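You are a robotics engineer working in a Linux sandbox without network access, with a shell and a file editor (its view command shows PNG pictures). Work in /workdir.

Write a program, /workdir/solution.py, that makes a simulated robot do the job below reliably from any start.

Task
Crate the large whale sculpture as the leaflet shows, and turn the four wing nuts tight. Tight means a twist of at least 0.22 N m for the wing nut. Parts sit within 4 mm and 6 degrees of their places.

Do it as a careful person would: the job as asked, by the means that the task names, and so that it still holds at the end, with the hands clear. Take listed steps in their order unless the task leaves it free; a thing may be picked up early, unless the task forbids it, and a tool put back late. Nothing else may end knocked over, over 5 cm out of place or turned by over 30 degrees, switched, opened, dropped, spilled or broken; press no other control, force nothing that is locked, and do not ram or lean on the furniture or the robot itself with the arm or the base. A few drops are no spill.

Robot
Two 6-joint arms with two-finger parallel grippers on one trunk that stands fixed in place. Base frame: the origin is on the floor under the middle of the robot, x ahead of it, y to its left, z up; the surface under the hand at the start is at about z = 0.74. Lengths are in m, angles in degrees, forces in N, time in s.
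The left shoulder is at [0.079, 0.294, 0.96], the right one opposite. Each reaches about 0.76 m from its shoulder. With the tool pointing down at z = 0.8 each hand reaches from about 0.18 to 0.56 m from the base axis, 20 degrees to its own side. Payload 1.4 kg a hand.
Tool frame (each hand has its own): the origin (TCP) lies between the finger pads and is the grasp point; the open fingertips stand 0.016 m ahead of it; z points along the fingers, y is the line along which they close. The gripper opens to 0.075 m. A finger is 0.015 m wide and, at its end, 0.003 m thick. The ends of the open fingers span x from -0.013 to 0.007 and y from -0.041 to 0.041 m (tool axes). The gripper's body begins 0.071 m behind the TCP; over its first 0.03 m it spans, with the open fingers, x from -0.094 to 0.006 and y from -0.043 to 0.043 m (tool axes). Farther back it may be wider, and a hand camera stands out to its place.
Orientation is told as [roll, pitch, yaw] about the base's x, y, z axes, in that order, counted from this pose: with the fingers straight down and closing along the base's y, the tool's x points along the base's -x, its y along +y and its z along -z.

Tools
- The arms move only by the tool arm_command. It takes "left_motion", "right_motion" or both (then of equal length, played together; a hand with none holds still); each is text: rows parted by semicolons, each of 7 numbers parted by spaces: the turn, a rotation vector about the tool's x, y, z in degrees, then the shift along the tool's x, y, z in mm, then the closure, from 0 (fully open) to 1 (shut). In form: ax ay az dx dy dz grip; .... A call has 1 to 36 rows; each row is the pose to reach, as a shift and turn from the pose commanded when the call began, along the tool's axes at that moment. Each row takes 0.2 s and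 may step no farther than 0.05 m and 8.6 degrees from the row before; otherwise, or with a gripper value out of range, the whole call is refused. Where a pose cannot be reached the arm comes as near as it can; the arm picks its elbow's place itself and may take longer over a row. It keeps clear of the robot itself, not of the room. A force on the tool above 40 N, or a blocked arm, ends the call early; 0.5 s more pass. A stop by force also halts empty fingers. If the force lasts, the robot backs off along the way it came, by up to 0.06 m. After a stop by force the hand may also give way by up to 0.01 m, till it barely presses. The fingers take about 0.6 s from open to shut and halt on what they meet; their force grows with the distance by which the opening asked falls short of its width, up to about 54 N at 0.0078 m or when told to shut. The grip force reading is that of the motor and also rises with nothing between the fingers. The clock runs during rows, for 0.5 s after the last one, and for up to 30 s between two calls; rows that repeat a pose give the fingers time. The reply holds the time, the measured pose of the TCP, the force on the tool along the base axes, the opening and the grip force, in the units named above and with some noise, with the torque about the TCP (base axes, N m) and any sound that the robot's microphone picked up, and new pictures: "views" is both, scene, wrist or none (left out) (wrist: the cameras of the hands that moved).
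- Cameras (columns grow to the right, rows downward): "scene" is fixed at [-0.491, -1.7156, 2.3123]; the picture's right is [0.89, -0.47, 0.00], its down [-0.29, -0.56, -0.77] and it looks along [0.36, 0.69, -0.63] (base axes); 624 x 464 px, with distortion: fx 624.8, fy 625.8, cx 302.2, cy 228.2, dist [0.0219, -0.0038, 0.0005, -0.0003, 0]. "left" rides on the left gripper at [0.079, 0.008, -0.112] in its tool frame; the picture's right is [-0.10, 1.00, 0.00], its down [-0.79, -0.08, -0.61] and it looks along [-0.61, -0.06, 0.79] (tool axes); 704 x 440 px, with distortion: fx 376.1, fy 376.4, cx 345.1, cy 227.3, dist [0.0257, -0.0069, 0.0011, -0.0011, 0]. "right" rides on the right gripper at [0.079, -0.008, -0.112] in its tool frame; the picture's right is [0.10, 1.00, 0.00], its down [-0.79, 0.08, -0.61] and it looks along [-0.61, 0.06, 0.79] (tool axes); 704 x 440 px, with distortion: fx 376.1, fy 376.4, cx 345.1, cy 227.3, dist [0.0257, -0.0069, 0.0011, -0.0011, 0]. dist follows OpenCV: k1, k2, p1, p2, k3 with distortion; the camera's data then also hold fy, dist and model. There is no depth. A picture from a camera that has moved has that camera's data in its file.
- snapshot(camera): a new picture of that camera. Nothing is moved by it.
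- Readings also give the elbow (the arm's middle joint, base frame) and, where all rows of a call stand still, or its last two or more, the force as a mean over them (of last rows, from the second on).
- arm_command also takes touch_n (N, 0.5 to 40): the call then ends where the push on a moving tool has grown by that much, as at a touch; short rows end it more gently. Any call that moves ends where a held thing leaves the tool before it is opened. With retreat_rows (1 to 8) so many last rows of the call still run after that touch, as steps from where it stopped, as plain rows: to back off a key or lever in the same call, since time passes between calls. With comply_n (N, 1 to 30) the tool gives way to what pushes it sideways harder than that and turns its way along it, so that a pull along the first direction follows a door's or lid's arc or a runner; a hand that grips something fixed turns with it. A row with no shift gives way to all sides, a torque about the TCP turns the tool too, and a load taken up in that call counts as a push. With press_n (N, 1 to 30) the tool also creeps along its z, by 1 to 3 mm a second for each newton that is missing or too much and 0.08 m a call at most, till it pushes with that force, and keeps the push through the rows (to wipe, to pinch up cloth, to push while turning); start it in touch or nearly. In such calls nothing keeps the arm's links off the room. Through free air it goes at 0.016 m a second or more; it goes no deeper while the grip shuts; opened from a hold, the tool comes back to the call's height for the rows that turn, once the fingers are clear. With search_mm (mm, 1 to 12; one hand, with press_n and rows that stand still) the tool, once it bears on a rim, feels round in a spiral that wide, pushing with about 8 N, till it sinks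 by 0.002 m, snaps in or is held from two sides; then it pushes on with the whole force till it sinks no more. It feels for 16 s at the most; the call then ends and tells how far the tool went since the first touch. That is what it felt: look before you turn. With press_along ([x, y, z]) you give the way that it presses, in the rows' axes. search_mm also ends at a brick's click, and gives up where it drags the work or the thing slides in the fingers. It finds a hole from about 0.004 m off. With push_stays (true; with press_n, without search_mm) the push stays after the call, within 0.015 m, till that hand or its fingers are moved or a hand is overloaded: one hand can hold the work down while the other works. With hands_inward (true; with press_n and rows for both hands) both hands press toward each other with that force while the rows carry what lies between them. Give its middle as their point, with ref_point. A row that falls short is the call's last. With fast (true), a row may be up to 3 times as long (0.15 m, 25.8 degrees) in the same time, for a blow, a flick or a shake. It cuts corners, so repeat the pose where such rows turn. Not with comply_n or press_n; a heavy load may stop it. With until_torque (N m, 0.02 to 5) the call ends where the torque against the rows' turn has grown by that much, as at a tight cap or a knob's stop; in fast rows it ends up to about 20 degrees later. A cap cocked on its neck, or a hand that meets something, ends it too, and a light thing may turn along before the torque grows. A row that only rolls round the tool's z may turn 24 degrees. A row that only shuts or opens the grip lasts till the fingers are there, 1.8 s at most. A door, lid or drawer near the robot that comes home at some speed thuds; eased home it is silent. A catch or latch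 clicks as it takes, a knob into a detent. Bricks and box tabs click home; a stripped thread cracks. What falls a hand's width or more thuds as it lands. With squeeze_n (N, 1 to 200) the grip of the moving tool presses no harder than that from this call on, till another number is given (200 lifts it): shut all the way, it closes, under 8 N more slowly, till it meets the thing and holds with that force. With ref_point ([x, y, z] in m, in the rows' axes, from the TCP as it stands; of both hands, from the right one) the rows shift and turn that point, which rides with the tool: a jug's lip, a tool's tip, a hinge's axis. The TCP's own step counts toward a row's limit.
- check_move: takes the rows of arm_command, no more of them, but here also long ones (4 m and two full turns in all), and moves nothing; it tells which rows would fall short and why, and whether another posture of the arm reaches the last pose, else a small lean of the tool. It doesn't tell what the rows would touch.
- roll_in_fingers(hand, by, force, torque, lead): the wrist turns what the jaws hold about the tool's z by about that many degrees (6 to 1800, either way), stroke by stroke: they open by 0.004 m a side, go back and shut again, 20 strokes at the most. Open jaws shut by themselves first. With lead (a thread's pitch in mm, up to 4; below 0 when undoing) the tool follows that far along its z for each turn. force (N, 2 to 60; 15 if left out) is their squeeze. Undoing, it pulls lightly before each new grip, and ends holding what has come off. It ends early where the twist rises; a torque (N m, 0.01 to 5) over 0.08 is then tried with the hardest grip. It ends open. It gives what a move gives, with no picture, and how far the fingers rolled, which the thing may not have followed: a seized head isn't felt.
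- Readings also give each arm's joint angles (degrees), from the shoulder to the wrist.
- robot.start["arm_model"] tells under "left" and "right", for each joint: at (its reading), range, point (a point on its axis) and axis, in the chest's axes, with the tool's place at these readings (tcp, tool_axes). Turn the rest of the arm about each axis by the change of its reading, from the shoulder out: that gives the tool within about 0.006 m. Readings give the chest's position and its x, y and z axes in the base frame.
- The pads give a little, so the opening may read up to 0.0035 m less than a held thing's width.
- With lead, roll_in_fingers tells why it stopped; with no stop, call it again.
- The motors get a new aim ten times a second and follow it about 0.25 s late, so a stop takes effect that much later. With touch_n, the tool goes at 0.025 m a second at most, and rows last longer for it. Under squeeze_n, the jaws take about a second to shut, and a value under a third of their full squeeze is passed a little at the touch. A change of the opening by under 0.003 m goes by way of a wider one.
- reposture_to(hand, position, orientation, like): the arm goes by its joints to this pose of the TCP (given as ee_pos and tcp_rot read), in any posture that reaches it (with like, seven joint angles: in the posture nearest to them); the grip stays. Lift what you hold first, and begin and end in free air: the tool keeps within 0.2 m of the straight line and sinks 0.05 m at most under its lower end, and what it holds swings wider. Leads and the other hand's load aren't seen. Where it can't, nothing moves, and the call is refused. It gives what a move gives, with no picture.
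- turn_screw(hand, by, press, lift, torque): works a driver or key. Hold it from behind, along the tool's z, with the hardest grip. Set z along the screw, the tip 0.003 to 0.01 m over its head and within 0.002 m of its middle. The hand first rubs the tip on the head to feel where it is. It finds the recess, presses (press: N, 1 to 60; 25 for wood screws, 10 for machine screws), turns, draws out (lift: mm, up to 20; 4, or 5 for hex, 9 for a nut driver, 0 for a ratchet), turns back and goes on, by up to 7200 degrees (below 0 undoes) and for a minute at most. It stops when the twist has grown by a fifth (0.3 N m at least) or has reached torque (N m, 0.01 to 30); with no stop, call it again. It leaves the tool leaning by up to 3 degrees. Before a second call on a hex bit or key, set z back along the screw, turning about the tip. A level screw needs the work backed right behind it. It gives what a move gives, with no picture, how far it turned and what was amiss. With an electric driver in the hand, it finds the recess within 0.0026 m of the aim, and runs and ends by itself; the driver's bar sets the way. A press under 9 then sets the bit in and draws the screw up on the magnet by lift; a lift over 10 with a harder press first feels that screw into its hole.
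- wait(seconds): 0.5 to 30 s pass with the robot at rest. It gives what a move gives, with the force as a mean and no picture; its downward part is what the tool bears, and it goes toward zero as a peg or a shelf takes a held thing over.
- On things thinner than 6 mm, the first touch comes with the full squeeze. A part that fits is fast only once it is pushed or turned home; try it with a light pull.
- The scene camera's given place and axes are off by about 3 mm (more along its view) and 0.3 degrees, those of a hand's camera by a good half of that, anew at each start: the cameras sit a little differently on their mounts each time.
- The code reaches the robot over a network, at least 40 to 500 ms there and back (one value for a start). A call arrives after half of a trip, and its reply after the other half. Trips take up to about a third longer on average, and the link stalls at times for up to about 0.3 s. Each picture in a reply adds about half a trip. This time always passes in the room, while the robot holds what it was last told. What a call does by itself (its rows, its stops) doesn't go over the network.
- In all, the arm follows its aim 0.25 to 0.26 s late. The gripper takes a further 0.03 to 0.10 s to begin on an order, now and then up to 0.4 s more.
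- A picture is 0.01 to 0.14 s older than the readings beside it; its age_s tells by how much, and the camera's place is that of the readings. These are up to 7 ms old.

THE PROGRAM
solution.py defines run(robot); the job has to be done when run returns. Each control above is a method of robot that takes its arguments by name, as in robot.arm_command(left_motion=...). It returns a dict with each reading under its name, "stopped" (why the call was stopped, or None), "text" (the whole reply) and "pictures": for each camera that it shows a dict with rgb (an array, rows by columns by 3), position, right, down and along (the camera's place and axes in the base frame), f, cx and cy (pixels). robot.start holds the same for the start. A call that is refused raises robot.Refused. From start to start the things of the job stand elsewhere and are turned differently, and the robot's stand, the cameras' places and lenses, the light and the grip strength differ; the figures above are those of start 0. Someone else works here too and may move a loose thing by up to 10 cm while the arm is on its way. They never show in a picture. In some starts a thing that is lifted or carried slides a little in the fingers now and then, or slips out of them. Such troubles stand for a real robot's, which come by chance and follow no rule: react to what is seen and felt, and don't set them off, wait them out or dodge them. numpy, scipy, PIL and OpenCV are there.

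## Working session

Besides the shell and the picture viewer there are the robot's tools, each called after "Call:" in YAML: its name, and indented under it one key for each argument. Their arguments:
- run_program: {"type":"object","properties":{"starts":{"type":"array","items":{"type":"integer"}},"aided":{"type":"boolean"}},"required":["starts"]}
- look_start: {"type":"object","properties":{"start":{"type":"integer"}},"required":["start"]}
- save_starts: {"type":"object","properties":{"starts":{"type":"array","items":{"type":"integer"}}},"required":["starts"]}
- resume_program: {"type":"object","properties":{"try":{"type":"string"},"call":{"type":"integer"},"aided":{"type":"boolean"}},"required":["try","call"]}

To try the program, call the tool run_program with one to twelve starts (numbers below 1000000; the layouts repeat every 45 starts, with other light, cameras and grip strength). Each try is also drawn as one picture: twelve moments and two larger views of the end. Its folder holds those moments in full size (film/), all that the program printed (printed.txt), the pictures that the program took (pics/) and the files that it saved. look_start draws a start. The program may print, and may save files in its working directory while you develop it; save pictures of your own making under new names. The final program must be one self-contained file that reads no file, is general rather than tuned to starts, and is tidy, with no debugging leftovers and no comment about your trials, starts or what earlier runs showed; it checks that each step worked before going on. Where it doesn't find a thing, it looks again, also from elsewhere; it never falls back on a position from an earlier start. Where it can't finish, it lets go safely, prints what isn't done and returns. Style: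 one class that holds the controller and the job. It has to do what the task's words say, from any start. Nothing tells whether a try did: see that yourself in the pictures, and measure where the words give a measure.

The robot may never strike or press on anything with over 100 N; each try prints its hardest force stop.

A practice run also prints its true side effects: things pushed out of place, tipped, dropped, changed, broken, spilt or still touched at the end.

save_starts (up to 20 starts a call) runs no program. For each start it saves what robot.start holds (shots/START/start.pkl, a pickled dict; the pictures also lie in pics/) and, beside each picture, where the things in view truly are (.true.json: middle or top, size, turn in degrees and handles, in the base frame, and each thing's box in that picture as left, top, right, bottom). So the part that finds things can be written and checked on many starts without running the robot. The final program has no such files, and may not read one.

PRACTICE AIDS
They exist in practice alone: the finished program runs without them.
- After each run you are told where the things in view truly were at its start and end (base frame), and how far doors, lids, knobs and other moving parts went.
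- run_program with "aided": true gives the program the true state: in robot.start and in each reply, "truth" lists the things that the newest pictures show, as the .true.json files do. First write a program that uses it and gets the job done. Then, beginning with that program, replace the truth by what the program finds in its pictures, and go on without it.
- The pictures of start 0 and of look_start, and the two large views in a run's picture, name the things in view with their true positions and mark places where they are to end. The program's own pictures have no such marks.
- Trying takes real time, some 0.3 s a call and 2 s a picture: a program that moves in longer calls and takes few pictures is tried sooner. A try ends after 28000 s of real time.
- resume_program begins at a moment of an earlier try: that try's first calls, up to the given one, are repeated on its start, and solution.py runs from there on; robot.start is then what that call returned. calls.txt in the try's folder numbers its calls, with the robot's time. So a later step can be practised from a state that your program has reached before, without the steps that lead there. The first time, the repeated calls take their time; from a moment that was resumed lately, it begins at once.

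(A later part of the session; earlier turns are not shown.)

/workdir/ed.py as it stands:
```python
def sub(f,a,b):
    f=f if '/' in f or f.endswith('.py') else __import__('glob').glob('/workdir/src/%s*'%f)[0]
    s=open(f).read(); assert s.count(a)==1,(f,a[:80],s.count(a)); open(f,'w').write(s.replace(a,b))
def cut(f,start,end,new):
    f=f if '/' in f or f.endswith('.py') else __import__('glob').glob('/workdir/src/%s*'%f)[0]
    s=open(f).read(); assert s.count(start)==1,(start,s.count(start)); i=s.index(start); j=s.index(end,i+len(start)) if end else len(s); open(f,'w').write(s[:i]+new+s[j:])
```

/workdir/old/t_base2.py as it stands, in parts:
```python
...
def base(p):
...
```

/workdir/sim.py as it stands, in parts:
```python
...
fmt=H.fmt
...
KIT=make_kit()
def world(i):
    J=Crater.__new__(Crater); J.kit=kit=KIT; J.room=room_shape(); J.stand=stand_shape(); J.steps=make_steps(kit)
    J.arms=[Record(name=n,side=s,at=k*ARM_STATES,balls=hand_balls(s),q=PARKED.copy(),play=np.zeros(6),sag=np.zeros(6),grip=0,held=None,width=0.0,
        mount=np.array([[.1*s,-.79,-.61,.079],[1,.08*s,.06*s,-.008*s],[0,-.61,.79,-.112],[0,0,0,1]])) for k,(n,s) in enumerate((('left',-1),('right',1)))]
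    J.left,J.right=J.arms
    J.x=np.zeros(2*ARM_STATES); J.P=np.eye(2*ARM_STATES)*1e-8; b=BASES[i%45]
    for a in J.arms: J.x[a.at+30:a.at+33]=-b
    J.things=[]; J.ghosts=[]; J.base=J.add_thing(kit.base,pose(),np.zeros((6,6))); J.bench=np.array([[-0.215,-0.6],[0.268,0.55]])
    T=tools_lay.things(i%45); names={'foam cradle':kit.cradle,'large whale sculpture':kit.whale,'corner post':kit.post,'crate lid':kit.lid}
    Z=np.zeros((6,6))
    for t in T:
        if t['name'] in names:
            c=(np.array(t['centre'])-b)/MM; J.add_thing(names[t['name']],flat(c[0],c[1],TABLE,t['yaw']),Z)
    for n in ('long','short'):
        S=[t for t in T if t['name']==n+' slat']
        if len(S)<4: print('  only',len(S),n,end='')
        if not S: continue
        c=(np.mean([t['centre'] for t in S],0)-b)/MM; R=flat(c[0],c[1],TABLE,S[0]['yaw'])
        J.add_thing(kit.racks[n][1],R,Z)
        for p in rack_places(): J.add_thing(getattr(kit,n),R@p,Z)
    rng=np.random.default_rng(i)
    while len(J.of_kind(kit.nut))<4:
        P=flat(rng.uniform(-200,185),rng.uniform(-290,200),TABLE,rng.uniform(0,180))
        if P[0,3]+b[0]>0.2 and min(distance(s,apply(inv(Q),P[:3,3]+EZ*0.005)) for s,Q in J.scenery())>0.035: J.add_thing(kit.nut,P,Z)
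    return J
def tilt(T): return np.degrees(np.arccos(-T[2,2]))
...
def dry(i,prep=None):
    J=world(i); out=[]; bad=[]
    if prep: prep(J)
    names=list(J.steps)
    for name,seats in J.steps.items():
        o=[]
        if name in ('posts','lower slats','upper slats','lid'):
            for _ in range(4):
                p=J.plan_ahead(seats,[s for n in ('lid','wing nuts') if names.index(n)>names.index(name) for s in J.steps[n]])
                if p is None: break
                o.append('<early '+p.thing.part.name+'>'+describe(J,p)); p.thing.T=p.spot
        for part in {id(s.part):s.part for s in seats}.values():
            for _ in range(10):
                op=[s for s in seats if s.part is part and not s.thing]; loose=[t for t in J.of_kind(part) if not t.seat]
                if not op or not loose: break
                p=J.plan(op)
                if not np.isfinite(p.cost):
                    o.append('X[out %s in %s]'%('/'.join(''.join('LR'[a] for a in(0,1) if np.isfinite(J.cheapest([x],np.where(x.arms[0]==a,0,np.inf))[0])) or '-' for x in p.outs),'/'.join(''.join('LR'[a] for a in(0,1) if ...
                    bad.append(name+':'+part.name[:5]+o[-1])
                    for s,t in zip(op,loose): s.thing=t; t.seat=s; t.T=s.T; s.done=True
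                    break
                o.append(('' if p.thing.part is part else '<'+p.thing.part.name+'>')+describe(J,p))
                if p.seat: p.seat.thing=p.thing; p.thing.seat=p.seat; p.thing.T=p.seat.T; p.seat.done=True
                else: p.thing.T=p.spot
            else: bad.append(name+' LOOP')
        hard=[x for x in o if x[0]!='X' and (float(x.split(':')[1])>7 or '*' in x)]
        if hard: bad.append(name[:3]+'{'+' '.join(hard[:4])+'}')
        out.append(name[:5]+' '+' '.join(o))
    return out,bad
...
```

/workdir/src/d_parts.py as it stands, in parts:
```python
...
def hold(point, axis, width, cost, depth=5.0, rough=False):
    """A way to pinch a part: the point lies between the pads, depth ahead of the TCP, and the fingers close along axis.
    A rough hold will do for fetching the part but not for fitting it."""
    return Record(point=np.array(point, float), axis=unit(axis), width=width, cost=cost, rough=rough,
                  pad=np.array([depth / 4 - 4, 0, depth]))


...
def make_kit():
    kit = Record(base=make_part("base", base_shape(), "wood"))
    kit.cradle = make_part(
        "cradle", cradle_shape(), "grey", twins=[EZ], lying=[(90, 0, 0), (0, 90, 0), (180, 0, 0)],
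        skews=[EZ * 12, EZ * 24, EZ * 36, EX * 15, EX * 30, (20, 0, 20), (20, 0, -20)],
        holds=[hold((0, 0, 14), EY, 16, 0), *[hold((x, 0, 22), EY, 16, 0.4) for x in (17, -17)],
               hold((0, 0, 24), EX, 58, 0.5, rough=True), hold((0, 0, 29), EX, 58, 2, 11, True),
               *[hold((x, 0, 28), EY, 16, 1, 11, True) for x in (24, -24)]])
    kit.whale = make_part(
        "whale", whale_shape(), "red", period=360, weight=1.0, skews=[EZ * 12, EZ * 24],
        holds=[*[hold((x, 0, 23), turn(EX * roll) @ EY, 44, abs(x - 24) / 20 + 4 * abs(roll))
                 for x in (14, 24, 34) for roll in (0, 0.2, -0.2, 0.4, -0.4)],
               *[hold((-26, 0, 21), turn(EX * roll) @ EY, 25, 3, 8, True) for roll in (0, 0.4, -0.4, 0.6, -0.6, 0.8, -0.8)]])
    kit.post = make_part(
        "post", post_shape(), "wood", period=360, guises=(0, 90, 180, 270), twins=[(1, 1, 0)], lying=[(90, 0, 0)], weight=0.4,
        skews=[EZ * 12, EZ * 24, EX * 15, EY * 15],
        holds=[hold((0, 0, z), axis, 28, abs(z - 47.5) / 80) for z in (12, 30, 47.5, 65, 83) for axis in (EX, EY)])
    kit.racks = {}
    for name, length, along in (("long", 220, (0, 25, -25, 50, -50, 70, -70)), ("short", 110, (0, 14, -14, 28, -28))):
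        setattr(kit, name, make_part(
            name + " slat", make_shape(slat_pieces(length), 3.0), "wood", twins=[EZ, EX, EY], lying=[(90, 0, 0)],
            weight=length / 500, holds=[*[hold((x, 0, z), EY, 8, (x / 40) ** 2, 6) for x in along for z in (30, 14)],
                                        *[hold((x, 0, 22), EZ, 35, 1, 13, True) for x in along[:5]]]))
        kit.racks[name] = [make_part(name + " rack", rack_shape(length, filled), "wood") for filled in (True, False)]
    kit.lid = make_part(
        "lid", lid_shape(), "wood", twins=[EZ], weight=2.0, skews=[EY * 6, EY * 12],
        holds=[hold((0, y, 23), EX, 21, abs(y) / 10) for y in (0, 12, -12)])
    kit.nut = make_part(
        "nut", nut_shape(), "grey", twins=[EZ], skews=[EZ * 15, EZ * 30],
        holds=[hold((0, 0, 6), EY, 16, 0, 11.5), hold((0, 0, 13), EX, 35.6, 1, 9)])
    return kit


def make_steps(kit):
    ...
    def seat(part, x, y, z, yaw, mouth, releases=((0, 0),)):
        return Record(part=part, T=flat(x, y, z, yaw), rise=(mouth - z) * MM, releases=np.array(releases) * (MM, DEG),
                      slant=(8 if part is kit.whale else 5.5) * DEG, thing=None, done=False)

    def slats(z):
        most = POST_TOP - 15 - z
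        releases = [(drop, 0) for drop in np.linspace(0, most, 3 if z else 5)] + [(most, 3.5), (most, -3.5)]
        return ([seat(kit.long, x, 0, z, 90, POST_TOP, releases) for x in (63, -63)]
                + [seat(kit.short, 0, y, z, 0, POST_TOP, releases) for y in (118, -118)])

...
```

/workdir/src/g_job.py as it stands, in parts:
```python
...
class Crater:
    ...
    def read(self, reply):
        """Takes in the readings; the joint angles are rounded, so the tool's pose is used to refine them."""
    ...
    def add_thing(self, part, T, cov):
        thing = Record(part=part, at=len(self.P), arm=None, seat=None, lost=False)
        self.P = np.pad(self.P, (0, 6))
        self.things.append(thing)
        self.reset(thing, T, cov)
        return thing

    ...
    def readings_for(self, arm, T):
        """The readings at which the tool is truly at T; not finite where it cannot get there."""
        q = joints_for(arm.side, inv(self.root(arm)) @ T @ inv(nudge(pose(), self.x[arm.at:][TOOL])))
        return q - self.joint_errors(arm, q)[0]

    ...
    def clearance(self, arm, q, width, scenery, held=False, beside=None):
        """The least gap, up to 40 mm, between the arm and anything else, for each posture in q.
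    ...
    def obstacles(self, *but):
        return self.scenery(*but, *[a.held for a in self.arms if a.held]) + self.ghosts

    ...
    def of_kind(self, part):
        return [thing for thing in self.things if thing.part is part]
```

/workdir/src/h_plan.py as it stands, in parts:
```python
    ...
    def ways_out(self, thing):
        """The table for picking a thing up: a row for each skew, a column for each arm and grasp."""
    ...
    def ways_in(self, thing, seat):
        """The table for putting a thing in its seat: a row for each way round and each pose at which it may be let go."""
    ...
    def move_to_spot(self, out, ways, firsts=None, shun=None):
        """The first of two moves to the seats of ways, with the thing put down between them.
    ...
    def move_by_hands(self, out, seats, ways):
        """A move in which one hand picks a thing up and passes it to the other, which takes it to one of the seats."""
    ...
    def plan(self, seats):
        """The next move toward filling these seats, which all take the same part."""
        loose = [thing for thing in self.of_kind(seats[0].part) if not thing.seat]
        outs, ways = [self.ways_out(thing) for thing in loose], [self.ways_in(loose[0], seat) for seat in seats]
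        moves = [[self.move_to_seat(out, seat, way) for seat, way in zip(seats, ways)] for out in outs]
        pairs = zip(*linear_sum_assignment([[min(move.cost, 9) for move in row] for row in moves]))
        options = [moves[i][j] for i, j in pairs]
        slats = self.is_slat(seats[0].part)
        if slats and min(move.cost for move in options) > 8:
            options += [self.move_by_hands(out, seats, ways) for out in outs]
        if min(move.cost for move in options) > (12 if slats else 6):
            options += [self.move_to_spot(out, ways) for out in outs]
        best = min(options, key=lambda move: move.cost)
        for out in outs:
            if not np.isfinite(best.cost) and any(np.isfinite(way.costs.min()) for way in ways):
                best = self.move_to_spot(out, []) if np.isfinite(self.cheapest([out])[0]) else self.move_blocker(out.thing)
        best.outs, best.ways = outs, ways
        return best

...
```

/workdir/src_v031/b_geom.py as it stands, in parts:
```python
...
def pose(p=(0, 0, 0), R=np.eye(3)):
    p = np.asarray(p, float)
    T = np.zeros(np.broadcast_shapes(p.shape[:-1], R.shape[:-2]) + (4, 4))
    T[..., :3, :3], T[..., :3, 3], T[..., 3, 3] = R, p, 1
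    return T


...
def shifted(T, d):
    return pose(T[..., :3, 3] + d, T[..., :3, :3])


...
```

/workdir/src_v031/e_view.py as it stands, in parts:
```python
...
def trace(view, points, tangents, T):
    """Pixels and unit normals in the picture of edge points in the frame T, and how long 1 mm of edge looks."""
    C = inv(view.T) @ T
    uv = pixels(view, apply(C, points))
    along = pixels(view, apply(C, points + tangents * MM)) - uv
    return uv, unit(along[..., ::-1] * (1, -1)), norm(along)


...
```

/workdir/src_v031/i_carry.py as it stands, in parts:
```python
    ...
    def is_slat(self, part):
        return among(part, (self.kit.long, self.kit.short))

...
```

```bash
cd /workdir; cat > t_why.py <<'E'
from sim import *
def why(J,tab,a,n=8):
    arm=J.arms[a]; own=tab.arms==a; T=tab.tools[own]; rise=tab.rise[own]; op=tab.openings[own]
    poses=np.array([T,shifted(T,np.outer(rise,EZ)),T@pose(EZ*-STANDOFF)]); q=J.readings_for(arm,poses)
    room=np.minimum(q-LIMITS[0],LIMITS[1]-q)/DEG; worst=room.min((0,2)); worst[T[:,2,2]>0.1]=-999
    print(arm.name,'feasible',(worst>2).sum(),'of',len(T))
    for k in np.argsort(-worst)[:n]:
        g=[]
        for sc in ([],[(J.base.part.shape,pose())],J.obstacles(tab.thing,J.base)):
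            g.append(J.clearance(arm,q[:,k],op[k],sc,beside=PARKED)/MM)
        print('  tilt %.0f room'%tilt(T[k]),room[:,k].min(1).round(0),'joint',room[:,k].argmin(1)+1,'rise %.0f'%(rise[k]/MM),'gaps none/base/rest',*[x.round(0) for x in g],'cost',tab.costs[own][k].round(1))
if __name__=='__main__':
    np.set_printoptions(precision=1)
    J=world(25); lid=J.of_kind(KIT.lid)[0]; print(fmt(lid.T)); why(J,J.ways_out(lid),1)
    J=world(16); lid=J.of_kind(KIT.lid)[0]; w=J.ways_in(lid,J.steps['lid'][0]); why(J,w,1,4); why(J,w,0,4)
E
python t_why.py
```

```text
(87.0 -393.0 -25.7|0.0 0.0 42.0)
right feasible 55 of 430
  tilt 60 room [55. 56. 54.] joint [2 5 5] rise 20 gaps none/base/rest [-6. 14. 12.] [-6. 14. 12.] [-6.  3.  2.] cost inf
  tilt 60 room [53. 56. 55.] joint [2 5 5] rise 20 gaps none/base/rest [-6. 14. 12.] [-6. 14. 12.] [-6.  3. -1.] cost inf
  tilt 60 room [54. 57. 53.] joint [2 2 4] rise 20 gaps none/base/rest [-7. 13. 11.] [-7. 13. 11.] [-7.  4. -2.] cost inf
  tilt 60 room [53. 56. 55.] joint [2 3 4] rise 20 gaps none/base/rest [-7. 13. 11.] [-7. 13. 11.] [-7. 13. -1.] cost inf
  tilt 60 room [54. 57. 52.] joint [4 4 4] rise 20 gaps none/base/rest [-7. 13. 11.] [-7. 13. 11.] [-7.  3.  2.] cost inf
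  tilt 60 room [52. 53. 55.] joint [2 3 5] rise 20 gaps none/base/rest [-6. 14. 12.] [-6. 14. 12.] [-6. 14.  0.] cost inf
  tilt 61 room [53. 56. 52.] joint [2 2 4] rise 20 gaps none/base/rest [-7. 13. 10.] [-7. 13. 10.] [-7. 13. -2.] cost inf
  tilt 60 room [52. 52. 51.] joint [2 5 5] rise 20 gaps none/base/rest [-5. 15. 13.] [-5. 15. 13.] [-5.  3.  0.] cost inf
right feasible 22 of 172
  tilt 60 room [55. 55. 53.] joint [5 5 5] rise 29 gaps none/base/rest [40. 40. 40.] [40. 40. 40.] [40. 40. 40.] cost 1.4
  tilt 60 room [55. 55. 53.] joint [5 5 5] rise 29 gaps none/base/rest [40. 40. 40.] [40. 40. 40.] [40. 40. 40.] cost 1.4
  tilt 60 room [54. 54. 52.] joint [5 5 5] rise 29 gaps none/base/rest [40. 40. 40.] [40. 40. 40.] [40. 40. 40.] cost 0.2
  tilt 60 room [54. 54. 52.] joint [5 5 5] rise 29 gaps none/base/rest [40. 40. 40.] [40. 40. 40.] [40. 40. 40.] cost 0.2
left feasible 22 of 172
  tilt 60 room [43. 41. 41.] joint [5 3 5] rise 29 gaps none/base/rest [40. 40. 40.] [40. 40. 40.] [40. 40. 40.] cost 1.4
  tilt 60 room [43. 41. 41.] joint [5 3 5] rise 29 gaps none/base/rest [40. 40. 40.] [40. 40. 40.] [40. 40. 40.] cost 1.4
  tilt 66 room [41. 41. 39.] joint [5 5 5] rise 29 gaps none/base/rest [40. 40. 40.] [40. 40. 40.] [40. 40. 40.] cost 1.5
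  tilt 66 room [41. 41. 39.] joint [5 5 5] rise 29 gaps none/base/rest [40. 40. 40.] [40. 40. 40.] [40. 40. 40.] cost 1.5
```

```bash
cd /workdir; cat > t_why2.py <<'E'
from t_why import *
np.set_printoptions(precision=1,linewidth=250)
p=KIT.lid; k=np.flatnonzero(p.costs==0)
print(np.array([np.degrees(np.arctan2(G[1,2],-G[2,2])) for G in p.grasps[k]]).round(0)); print(np.array([G[0,1] for G in p.grasps[k]]))
J=world(16); lid=J.of_kind(KIT.lid)[0]; w=J.ways_in(lid,J.steps['lid'][0]); n=len(p.grasps)
print(w.costs[:,k]); print(w.costs[:,n+k])
J=world(25); lid=J.of_kind(KIT.lid)[0]; w=J.ways_out(lid); print(w.costs[:,n+k])
E
python t_why2.py
```

```text
[  0.   6.  12.  18.  24.  30.  36. -72. -66. -60. -18. -12.  -6.   0.  -6. -12. -18. -24. -30. -36.  72.  66.  60.  18.  12.   6.]
[ 1.  1.  1.  1.  1.  1.  1.  1.  1.  1.  1.  1.  1. -1. -1. -1. -1. -1. -1. -1. -1. -1. -1. -1. -1. -1.]
[[inf inf inf inf inf inf inf 0.3 0.3 0.2 inf inf inf inf inf inf inf inf inf inf inf inf inf inf inf inf]
 [inf inf inf inf inf inf inf inf inf inf inf inf inf inf inf inf inf inf inf inf 0.3 0.3 0.2 inf inf inf]]
[[inf inf inf inf inf inf inf 0.3 0.3 0.2 inf inf inf inf inf inf inf inf inf inf inf inf inf inf inf inf]
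 [inf inf inf inf inf inf inf inf inf inf inf inf inf inf inf inf inf inf inf inf 0.3 0.3 0.2 inf inf inf]]
[[inf inf inf inf inf inf inf inf inf inf inf inf inf inf inf inf inf inf inf inf inf inf inf inf inf inf]
 [inf inf inf inf inf inf inf inf inf inf inf inf inf inf inf inf inf inf inf inf inf inf inf inf inf inf]
 [inf inf inf inf inf inf inf inf inf inf inf inf inf inf inf inf inf inf inf inf inf inf inf inf inf inf]
 [inf inf inf inf inf inf inf inf inf inf inf inf inf inf inf inf inf inf inf inf inf inf inf inf inf inf]
 [inf inf inf inf inf inf inf inf inf inf inf inf inf inf inf inf inf inf inf inf inf inf inf inf inf inf]]
```

```bash
cd /workdir; python - <<'E'
from ed import *
sub('d_',"holds=[hold((0, y, 23), EX, 21, abs(y) / 10) for y in (0, 12, -12)])","holds=[hold((0, y, z), EX, 21, abs(y) / 10 + (z - 23) / 6) for y in (0, 12, -12) for z in (23, 26)])")
sub('h_',"""        options = [moves[i][j] for i, j in pairs]
        slats = self.is_slat(seats[0].part)
        if slats and min(move.cost for move in options) > 8:
            options += [self.move_by_hands(out, seats, ways) for out in outs]
        if min(move.cost for move in options) > (12 if slats else 6):
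            options += [self.move_to_spot(out, ways) for out in outs]
        best = min(options, key=lambda move: move.cost)
""","""        best = min((moves[i][j] for i, j in pairs), key=lambda move: move.cost - 4 * (move.seat.T[0, 3] > 0))
        if self.is_slat(seats[0].part) and best.cost > 8:
            best = min([best] + [self.move_by_hands(out, seats, ways) for out in outs], key=lambda move: move.cost)
        if best.cost > 6:
            best = min([best] + [self.move_to_spot(out, ways) for out in outs], key=lambda move: move.cost)
""")
E
cat > simall.sh <<'E'
#!/bin/bash
(timeout 570 python sim.py "range(0,45,2)" > tmp/sim_a.txt 2>&1 &  timeout 570 python sim.py "range(1,45,2)" > tmp/sim_b.txt 2>&1; wait); cat tmp/sim_a.txt tmp/sim_b.txt | sort -n | cut -c1-250
E
chmod +x simall.sh; ./simall.sh
```

```text
0 [ 0.37 -0.04] 7s
1 [ 0.41 -0.16] 7s
2 [ 0.46 -0.16] 7s cra{<post>r42*:5.5 r48s12R*:9.4}
3 [ 0.41 -0.15] 9s
4 [ 0.5  -0.06] 8s wha{l38*:8.2}
5 [ 0.41 -0.11] 31s
6 [ 0.52 -0.01] 9s cra{r42R*:5.7} low{r60/60v75L:7.3}
7 [ 0.46 -0.02] 7s
8 [ 0.41 -0.  ] 7s wha{l36*:3.5}
9 [ 0.41 -0.06] 11s
10 [ 0.47 -0.16] 15s wha{l23R*:8.4}
11 [ 0.46 -0.11] 10s cra{l48R*:6.1} wha{l36*:4.1}
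12 [ 0.5  -0.17] 7s wha{l55*:9.2 r42*:3.9} wing nuts:nutX[out - in LR]
13 [ 0.46 -0.17] 10s wha{l23*:8.6} upp{<early nut>r30*:6.6}
14 [ 0.41 -0.05] 8s
15 [ 0.41 -0.16] 8s wha{l36*:3.4}
16 [ 0.55 -0.07] 8s wha{l46R*:15.5 l41R*:13.3} posts:postX[out R in -] low{r60><87,53/78v75:16.7} upp{r60><69,79/78v31:18.1} wing nuts:nutX[out - in LR]
17 [ 0.45 -0.06] 8s pos{<early nut>l30*:7.0}
18 [ 0.51 -0.06] 8s cradles:cradlX[out - in LR] wha{l33R*:10.0} low{l60/60v75L:7.7} wing nuts:nutX[out - in LR]
19 [ 0.42 -0.15] 7s
20 [ 0.41 -0.16] 7s wha{l36*:3.4}
21 [ 0.41 -0.  ] 9s pos{<early nut>r0*:5.8}
22 [ 0.51 -0.11] 11s cra{r48R*:4.9} wing nuts:nutX[out - in R]
23 [ 0.52 -0.1 ] 10s wha{l23*:8.7} low{r48/48v75L:7.3} wing nuts:nutX[out -/- in LR/R]
24 [ 0.46 -0.15] 9s wha{l36*:4.5} pos{r54*:3.9}
25 [ 0.53 -0.15] 7s cra{<post>r54s12*:8.2 r48R*:8.3} wha{l32*:9.1} low{r30><66,42/78v75:13.3} upp{r42><69,53/78v31:10.8}
26 [ 0.47 -0.12] 9s
27 [ 0.52 -0.11] 10s cra{l54R*:6.3 r56s28R*:9.5} wha{l24*:9.2} low{r48/48v75L:7.2}
28 [ 0.46 -0.11] 8s
29 [ 0.47 -0.15] 8s wha{l23*:8.5} low{<early nut>r42s15*:9.3}
30 [ 0.5  -0.06] 8s wing nuts:nutX[out - in LR]
31 [ 0.51 -0.16] 8s cra{l54s12R*:7.5} wha{l23*:10.3} lid{r22s12*:5.9} wing nuts:nutX[out - in LR]
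32 [ 0.46 -0.11] 8s wha{l36*:4.5}
33 [ 0.35 -0.16] 12s pos{<early nut>r18s30*:10.4}
34 [ 0.55 -0.01] 6s cradles:cradlX[out - in LR] wha{l54s12*:8.0} posts:postX[out - in L] low{r60><87,53/78v75L:23.5} upp{l36*:12.0 r0><48,35/78v31L:19.9} wing nuts:nutX[out -/-/- in LR/R/LR]
35 [ 0.52 -0.16] 10s cra{r36R*:5.1} wha{l36*:7.5 l6*:7.4 l13*:8.4} pos{r30*:6.3} low{r30><58,47/72v75:12.7} upp{r36><64,47/72v31:10.6} wing nuts:nutX[out -/- in LR/R]
36 [ 0.45 -0.16] 9s wha{l36*:4.0} lid{<early nut>r18s15*:8.5}
37 [ 0.41 -0.11] 7s
38 [ 0.46 -0.15] 12s cra{r30R*:5.9} wha{l23*:9.8} lid{<early nut>r12*:7.0}
39 [ 0.41 -0.11] 8s
40 [ 0.45 -0.17] 7s wha{l36*:6.4}
41 [ 0.36 -0.07] 5s
42 [ 0.41 -0.07] 9s
43 [ 0.51 -0.06] 12s cra{r49s28R*:9.5} wha{l54*:4.2} pos{r36*:6.0} wing nuts:nutX[out - in LR]
44 [ 0.51 -0.06] 9s cra{l54R*:5.2 r48s12R*:9.2} wha{l42*:5.0}
```

```bash
cd /workdir; cat > t_why2.py <<'E'
from t_why import *
np.set_printoptions(precision=1,linewidth=250)
def best(J,tab,a,n=4):
    """best room among reachable"""
    arm=J.arms[a]; own=(tab.arms==a); r,c=np.nonzero(own)
    T=tab.tools[own]; rise=tab.rise[own]; op=tab.openings[own]
    poses=np.array([T,shifted(T,np.outer(rise,EZ)),T@pose(EZ*-STANDOFF)]); q=J.readings_for(arm,poses)
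    room=np.minimum(q-LIMITS[0],LIMITS[1]-q)/DEG; worst=room.min((0,2)); ok=np.flatnonzero((worst>2)&(T[:,2,2]<0.1))
    print(arm.name,'reachable',len(ok),'finite',np.isfinite(tab.costs[own][ok]).sum())
    if not len(ok): return
    G=[]
    for sc in ([],[(J.base.part.shape,pose())],J.obstacles(tab.thing,J.base)):
        G.append(J.clearance(arm,q[:,ok],op[ok],sc,beside=PARKED)/MM)
    G=np.array(G); p=tab.thing.part
    for k in np.argsort(-(G[:2].min((0,1))+0.3*G[2].min(0)))[:n]:
        g=c[ok[k]]%len(p.grasps)
        print('  row',r[ok[k]],'pinch',p.pinches[g]/MM,'w',p.widths[g]/MM,'tilt %.0f room %.0f'%(tilt(T[ok[k]]),worst[ok[k]]),'gaps none/base/rest',*[x.round(0) for x in G[:,:,k]],'cost',tab.costs[own][ok[k]].round(1))
if __name__=='__main__':
  for i in (18,34):
    J=world(i)
    for t in J.of_kind(KIT.cradle):
        print(i,fmt(t.T)); w=J.ways_out(t); best(J,w,0); best(J,w,1)
  J=world(16)
  for n in ('cradles','whale'):
    for s in J.steps[n]: J.add_thing(s.part,s.T,np.zeros((6,6)))
  for s in J.steps['posts'][:2]:
    print(fmt(s.T)); w=J.ways_in(J.of_kind(KIT.post)[0],s); best(J,w,0); best(J,w,1)
E
python t_why2.py; for s in 45 46 47 48 49 50 52 54 56 59 60 66; do python - $s <<'E'
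import sys
s=open('/workdir/runs/031_start%s/trace.txt'%sys.argv[1]).read().split('\n')
o=[]
for k,l in enumerate(s):
    if 'detect nut' in l:
        j=k+1
        while s[j].startswith('      ('): o.append(s[j].split()[0][1:]+','+s[j].split()[1]); j+=1
print(sys.argv[1],o[:5])
E
done
```

```text
18 (207.0 18.0 -25.7|0.0 0.0 138.0)
left reachable 149 finite 7
  row 10 pinch [24.  0. 28.] w 16.0 tilt 59 room 8 gaps none/base/rest [ 8. 28. 25.] [-4.  3. -2.] [ 5. 16.  6.] cost 5.3
  row 12 pinch [24.  0. 28.] w 16.0 tilt 64 room 10 gaps none/base/rest [ 1. 21. 16.] [-7. -7. -5.] [ 1. 21. 16.] cost inf
  row 10 pinch [24.  0. 28.] w 16.0 tilt 64 room 19 gaps none/base/rest [ 7. 27. 23.] [-11.   2.  -3.] [ 5. 10. -3.] cost 4.9
  row 11 pinch [24.  0. 28.] w 16.0 tilt 59 room 3 gaps none/base/rest [11. 31. 29.] [-16.  -1.  -8.] [11. 31. 20.] cost 5.9
right reachable 174 finite 10
  row 12 pinch [ 0.  0. 29.] w 58.0 tilt 56 room 5 gaps none/base/rest [16. 36. 36.] [-11.   9.   9.] [16. 33. 18.] cost 6.6
  row 2 pinch [ 0.  0. 29.] w 58.0 tilt 60 room 13 gaps none/base/rest [ 5. 25. 22.] [-14.  -2.  -5.] [ 5. 25. 19.] cost 4.4
  row 7 pinch [ 0.  0. 29.] w 58.0 tilt 63 room 7 gaps none/base/rest [-4. 16. 12.] [-10.   4. -11.] [-4. 16. 12.] cost inf
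  row 8 pinch [ 0.  0. 29.] w 58.0 tilt 63 room 7 gaps none/base/rest [-4. 16. 12.] [-10.   4. -11.] [-4. 16. 12.] cost inf
18 (176.0 165.0 -25.7|0.0 0.0 85.0)
left reachable 389 finite 150
  row 5 pinch [24.  0. 28.] w 16.0 tilt 54 room 7 gaps none/base/rest [20. 40. 40.] [20. 40. 40.] [12. 26. 14.] cost 5.9
  row 2 pinch [ 0.  0. 29.] w 58.0 tilt 42 room 10 gaps none/base/rest [21. 40. 40.] [21. 34. 27.] [ 1. 21. 28.] cost 4.4
  row 4 pinch [ 0.  0. 29.] w 58.0 tilt 42 room 7 gaps none/base/rest [21. 40. 40.] [21. 40. 33.] [ 1. 21. 28.] cost 5.7
  row 5 pinch [-24.   0.  28.] w 16.0 tilt 54 room 6 gaps none/base/rest [20. 40. 40.] [20. 37. 29.] [20. 22.  7.] cost 6.0
right reachable 23 finite 0
  row 12 pinch [-24.   0.  28.] w 16.0 tilt 71 room 6 gaps none/base/rest [-17.   3.  -6.] [-17.   3.  -6.] [-17.   3.  -6.] cost inf
  row 5 pinch [ 0.  0. 29.] w 58.0 tilt 72 room 4 gaps none/base/rest [-27.  -7. -16.] [-27. -26. -17.] [-27.  -7. -16.] cost inf
  row 6 pinch [-24.   0.  28.] w 16.0 tilt 72 room 10 gaps none/base/rest [-28.  -8. -17.] [-28. -19. -17.] [-28.  -8. -17.] cost inf
  row 12 pinch [-24.   0.  28.] w 16.0 tilt 76 room 9 gaps none/base/rest [-32. -12. -24.] [-32. -12. -24.] [-32. -12. -24.] cost inf
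34 (170.0 -182.0 -25.7|0.0 0.0 149.0)
left reachable 0 finite 0
right reachable 491 finite 108
  row 6 pinch [ 0.  0. 29.] w 58.0 tilt 48 room 13 gaps none/base/rest [21. 40. 40.] [21. 39. 30.] [-2.  3.  1.] cost 6.4
  row 6 pinch [ 0.  0. 29.] w 58.0 tilt 54 room 26 gaps none/base/rest [21. 40. 40.] [21. 39. 27.] [-7.  4. -8.] cost 6.3
  row 4 pinch [ 0.  0. 29.] w 58.0 tilt 54 room 18 gaps none/base/rest [21. 40. 40.] [21. 35. 29.] [-11.  -5.  -8.] cost 5.3
  row 5 pinch [-24.   0.  28.] w 16.0 tilt 54 room 18 gaps none/base/rest [20. 40. 40.] [20. 40. 35.] [ 7.  8. -8.] cost 5.3
34 (147.0 -78.0 -25.7|0.0 0.0 24.0)
left reachable 14 finite 0
  row 3 pinch [ 0.  0. 29.] w 58.0 tilt 78 room 6 gaps none/base/rest [-43. -23. -35.] [-43. -23. -35.] [-43. -23. -35.] cost inf
  row 5 pinch [ 0.  0. 29.] w 58.0 tilt 78 room 9 gaps none/base/rest [-43. -23. -35.] [-43. -23. -35.] [-43. -23. -35.] cost inf
  row 6 pinch [-24.   0.  28.] w 16.0 tilt 78 room 8 gaps none/base/rest [-44. -24. -36.] [-44. -24. -36.] [-44. -24. -36.] cost inf
  row 11 pinch [ 0.  0. 29.] w 58.0 tilt 82 room 6 gaps none/base/rest [-53. -33. -48.] [-53. -33. -48.] [-53. -33. -48.] cost inf
right reachable 566 finite 139
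  row 12 pinch [-24.   0.  28.] w 16.0 tilt 49 room 6 gaps none/base/rest [12. 32. 35.] [-0. -0.  1.] [12. 32. 35.] cost 5.3
  row 12 pinch [-24.   0.  28.] w 16.0 tilt 54 room 24 gaps none/base/rest [12. 32. 32.] [-3. -3. -1.] [12. 32. 32.] cost 4.7
  row 7 pinch [-24.   0.  28.] w 16.0 tilt 44 room 9 gaps none/base/rest [15. 35. 40.] [-3. -3. -6.] [15. 31. 37.] cost 3.8
  row 10 pinch [24.  0. 28.] w 16.0 tilt 59 room 16 gaps none/base/rest [ 8. 28. 25.] [-4. 13.  6.] [ 8.  8. 25.] cost 4.9
(63.0 118.0 -4.8|0.0 0.0 180.0)
left reachable 84 finite 56
  row 1 pinch [ 0.  0. 12.] w 28.0 tilt 48 room 17 gaps none/base/rest [40. 40. 40.] [-3. 40. 20.] [11. 40. 34.] cost 0.6
  row 0 pinch [ 0.  0. 83.] w 28.0 tilt 48 room 17 gaps none/base/rest [40. 40. 40.] [-3. 40. 20.] [11. 40. 34.] cost 0.6
  row 0 pinch [ 0.  0. 83.] w 28.0 tilt 54 room 31 gaps none/base/rest [40. 40. 40.] [-3. 40. 18.] [-1. 40. 16.] cost 0.6
  row 1 pinch [ 0.  0. 12.] w 28.0 tilt 54 room 31 gaps none/base/rest [40. 40. 40.] [-3. 40. 18.] [-1. 40. 16.] cost 0.6
right reachable 88 finite 40
  row 1 pinch [ 0.  0. 12.] w 28.0 tilt 60 room 10 gaps none/base/rest [40. 40. 40.] [-6. 40. 13.] [-2. 40. -3.] cost 1.2
  row 0 pinch [ 0.  0. 83.] w 28.0 tilt 60 room 10 gaps none/base/rest [40. 40. 40.] [-6. 40. 13.] [-2. 40. -3.] cost 1.2
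  row 0 pinch [ 0.   0.  47.5] w 28.0 tilt 66 room 30 gaps none/base/rest [24. 40. 38.] [-6. 10. -2.] [ -0.  40. -14.] cost 0.3
  row 0 pinch [ 0.  0. 83.] w 28.0 tilt 66 room 25 gaps none/base/rest [40. 40. 40.] [-6. 40.  8.] [ -0.  40. -14.] cost 0.7
(63.0 -118.0 -4.8|0.0 0.0 90.0)
left reachable 0 finite 0
right reachable 80 finite 66
  row 1 pinch [ 0.  0. 12.] w 28.0 tilt 42 room 32 gaps none/base/rest [40. 40. 40.] [ 2. 40. 20.] [33. 40. 40.] cost 0.6
  row 0 pinch [ 0.  0. 83.] w 28.0 tilt 42 room 32 gaps none/base/rest [40. 40. 40.] [ 2. 40. 20.] [33. 40. 40.] cost 0.6
  row 1 pinch [ 0.  0. 12.] w 28.0 tilt 36 room 17 gaps none/base/rest [40. 40. 40.] [-1. 40. 17.] [34. 40. 40.] cost 0.5
  row 0 pinch [ 0.  0. 83.] w 28.0 tilt 36 room 17 gaps none/base/rest [40. 40. 40.] [-1. 40. 17.] [34. 40. 40.] cost 0.5
45 ['183.9,200.6', '-176.7,72.8', '138.5,-284.4', '-123.1,-85.2']
46 ['-127.1,143.5', '-129.0,-119.6', '152.9,162.4', '-127.3,-299.8']
47 ['-151.6,-124.4', '-165.0,47.8', '159.2,-109.1', '-71.4,-220.8']
48 ['-140.5,98.7', '-140.5,142.3', '-176.8,-129.9', '-201.6,53.4']
49 ['-140.2,93.9', '-137.6,-76.5', '82.7,-185.1', '206.7,-3.9']
50 ['-152.9,-88.2', '-187.9,122.2', '-176.6,67.6']
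52 ['-150.9,106.2', '-142.1,18.6', '-95.8,-192.1', '-158.5,-182.4']
54 ['136.4,182.4', '-176.6,78.9', '-120.2,-57.1', '197.5,-117.9']
56 ['-124.3,82.8', '-120.5,-74.7', '-179.1,15.3', '-38.8,-205.7']
59 ['-2.5,-190.1', '-118.1,-75.2', '-194.6,63.6', '-92.2,-183.2']
60 ['-170.8,117.4', '-132.6,73.2', '-219.6,-87.6']
66 ['85.1,176.0', '-175.3,-135.2', '-116.0,-247.1']
```

```bash
cd /workdir; python - <<'E'
from ed import *
sub('d_',"skews=[EZ * 12, EZ * 24, EZ * 36, EX * 15, EX * 30, (20, 0, 20), (20, 0, -20)],","skews=[EZ * 12, EZ * 24, EZ * 36, EZ * 48, EX * 15, EX * 30, (20, 0, 20), (20, 0, -20), (15, 0, 36), (15, 0, -36)],")
sub('d_',"holds=[hold((0, 0, z), axis, 28, abs(z - 47.5) / 80) for z in (12, 30, 47.5, 65, 83) for axis in (EX, EY)])",
"""holds=[hold((0, 0, z), axis, 28, abs(z - 47.5) / 80 + (depth > 5), depth) for axis in (EX, EY)
               for z, depth in ((7, 10), (12, 5), (30, 5), (47.5, 5), (65, 5), (83, 5), (88, 10))])""")
sub('d_',"hold((0, 0, 13), EX, 35.6, 1, 9)])","hold((0, 0, 13), EX, 35.6, 1, 9),\n               *[hold((x, 0, 13), EY, 3.6, 2, 12, True) for x in (13.5, -13.5)]])")
sub('d_',"+ [(most, 3.5), (most, -3.5)]","\n        releases += [(most + more, lean * s) for more, lean in ((0, 3.5), (3, 5.5)) for s in (1, -1)]")
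sub('d_',"3 if z else 5)] \n","3 if z else 5)]\n")
sub('sim.py',"if name in ('posts','lower slats','upper slats','lid'):","if name!='wing nuts':")
sub('sim.py',"rng.uniform(-200,185)","rng.uniform(-220,207)")
E
python sim.py "[12,16,18,22,23,30,31,34,35,43,25]"
```

```text
12 [ 0.5  -0.17] 11s wha{l55*:9.2 r42*:3.9} low{<early nut>r42s30R*:11.4}
16 [ 0.55 -0.07] 9s wha{l46R*:15.5 l41R*:13.3} low{r42><44,70/72v78L:15.5} upp{r60><69,74/72v34L:18.0} wing nuts:nutX[out -/- in LR/LR]
18 [ 0.51 -0.06] 12s cradles:cradlX[out - in LR] wha{l33R*:10.0} pos{<early nut>r36s15*:9.9} low{l60/60v75L:7.7}
22 [ 0.51 -0.11] 11s cra{r48R*:4.9} wing nuts:nutX[out - in R]
23 [ 0.52 -0.1 ] 13s wha{l23*:8.7} pos{<early nut>r36s15R*:10.3} low{r48/48v78L:7.2}
30 [ 0.5  -0.06] 11s win{r48s30R*:13.2}
31 [ 0.51 -0.16] 11s cra{l54s12R*:7.4} wha{<early nut>r42s15*:9.2 l23*:10.3} lid{r22s12*:5.9}
34 [ 0.55 -0.01] 8s cradles:cradlX[out - in LR] wha{l54s12*:8.0} pos{l57s15/42:7.8} low{r60><87,53/78v78L:20.5} upp{l36*:12.0 r0><48,35/78v34L:17.3} wing nuts:nutX[out -/-/- in LR/R/LR]
35 [ 0.52 -0.16] 13s cra{<early nut>r42R*:8.2 r36R*:5.1} wha{l36*:7.5 l6*:7.4 l13*:8.4} pos{r30*:6.3} low{r48/48v78L:7.5} wing nuts:nutX[out - in LR]
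43 [ 0.51 -0.06] 16s cra{r49s28R*:9.5} wha{l54*:4.4} pos{r36*:6.0} low{<early nut>r36R*:7.7}
25 [ 0.53 -0.15] 10s cra{<post>r54s12*:8.2 r48R*:8.3} wha{l32*:9.1} low{r48/48v78L:9.2}
```

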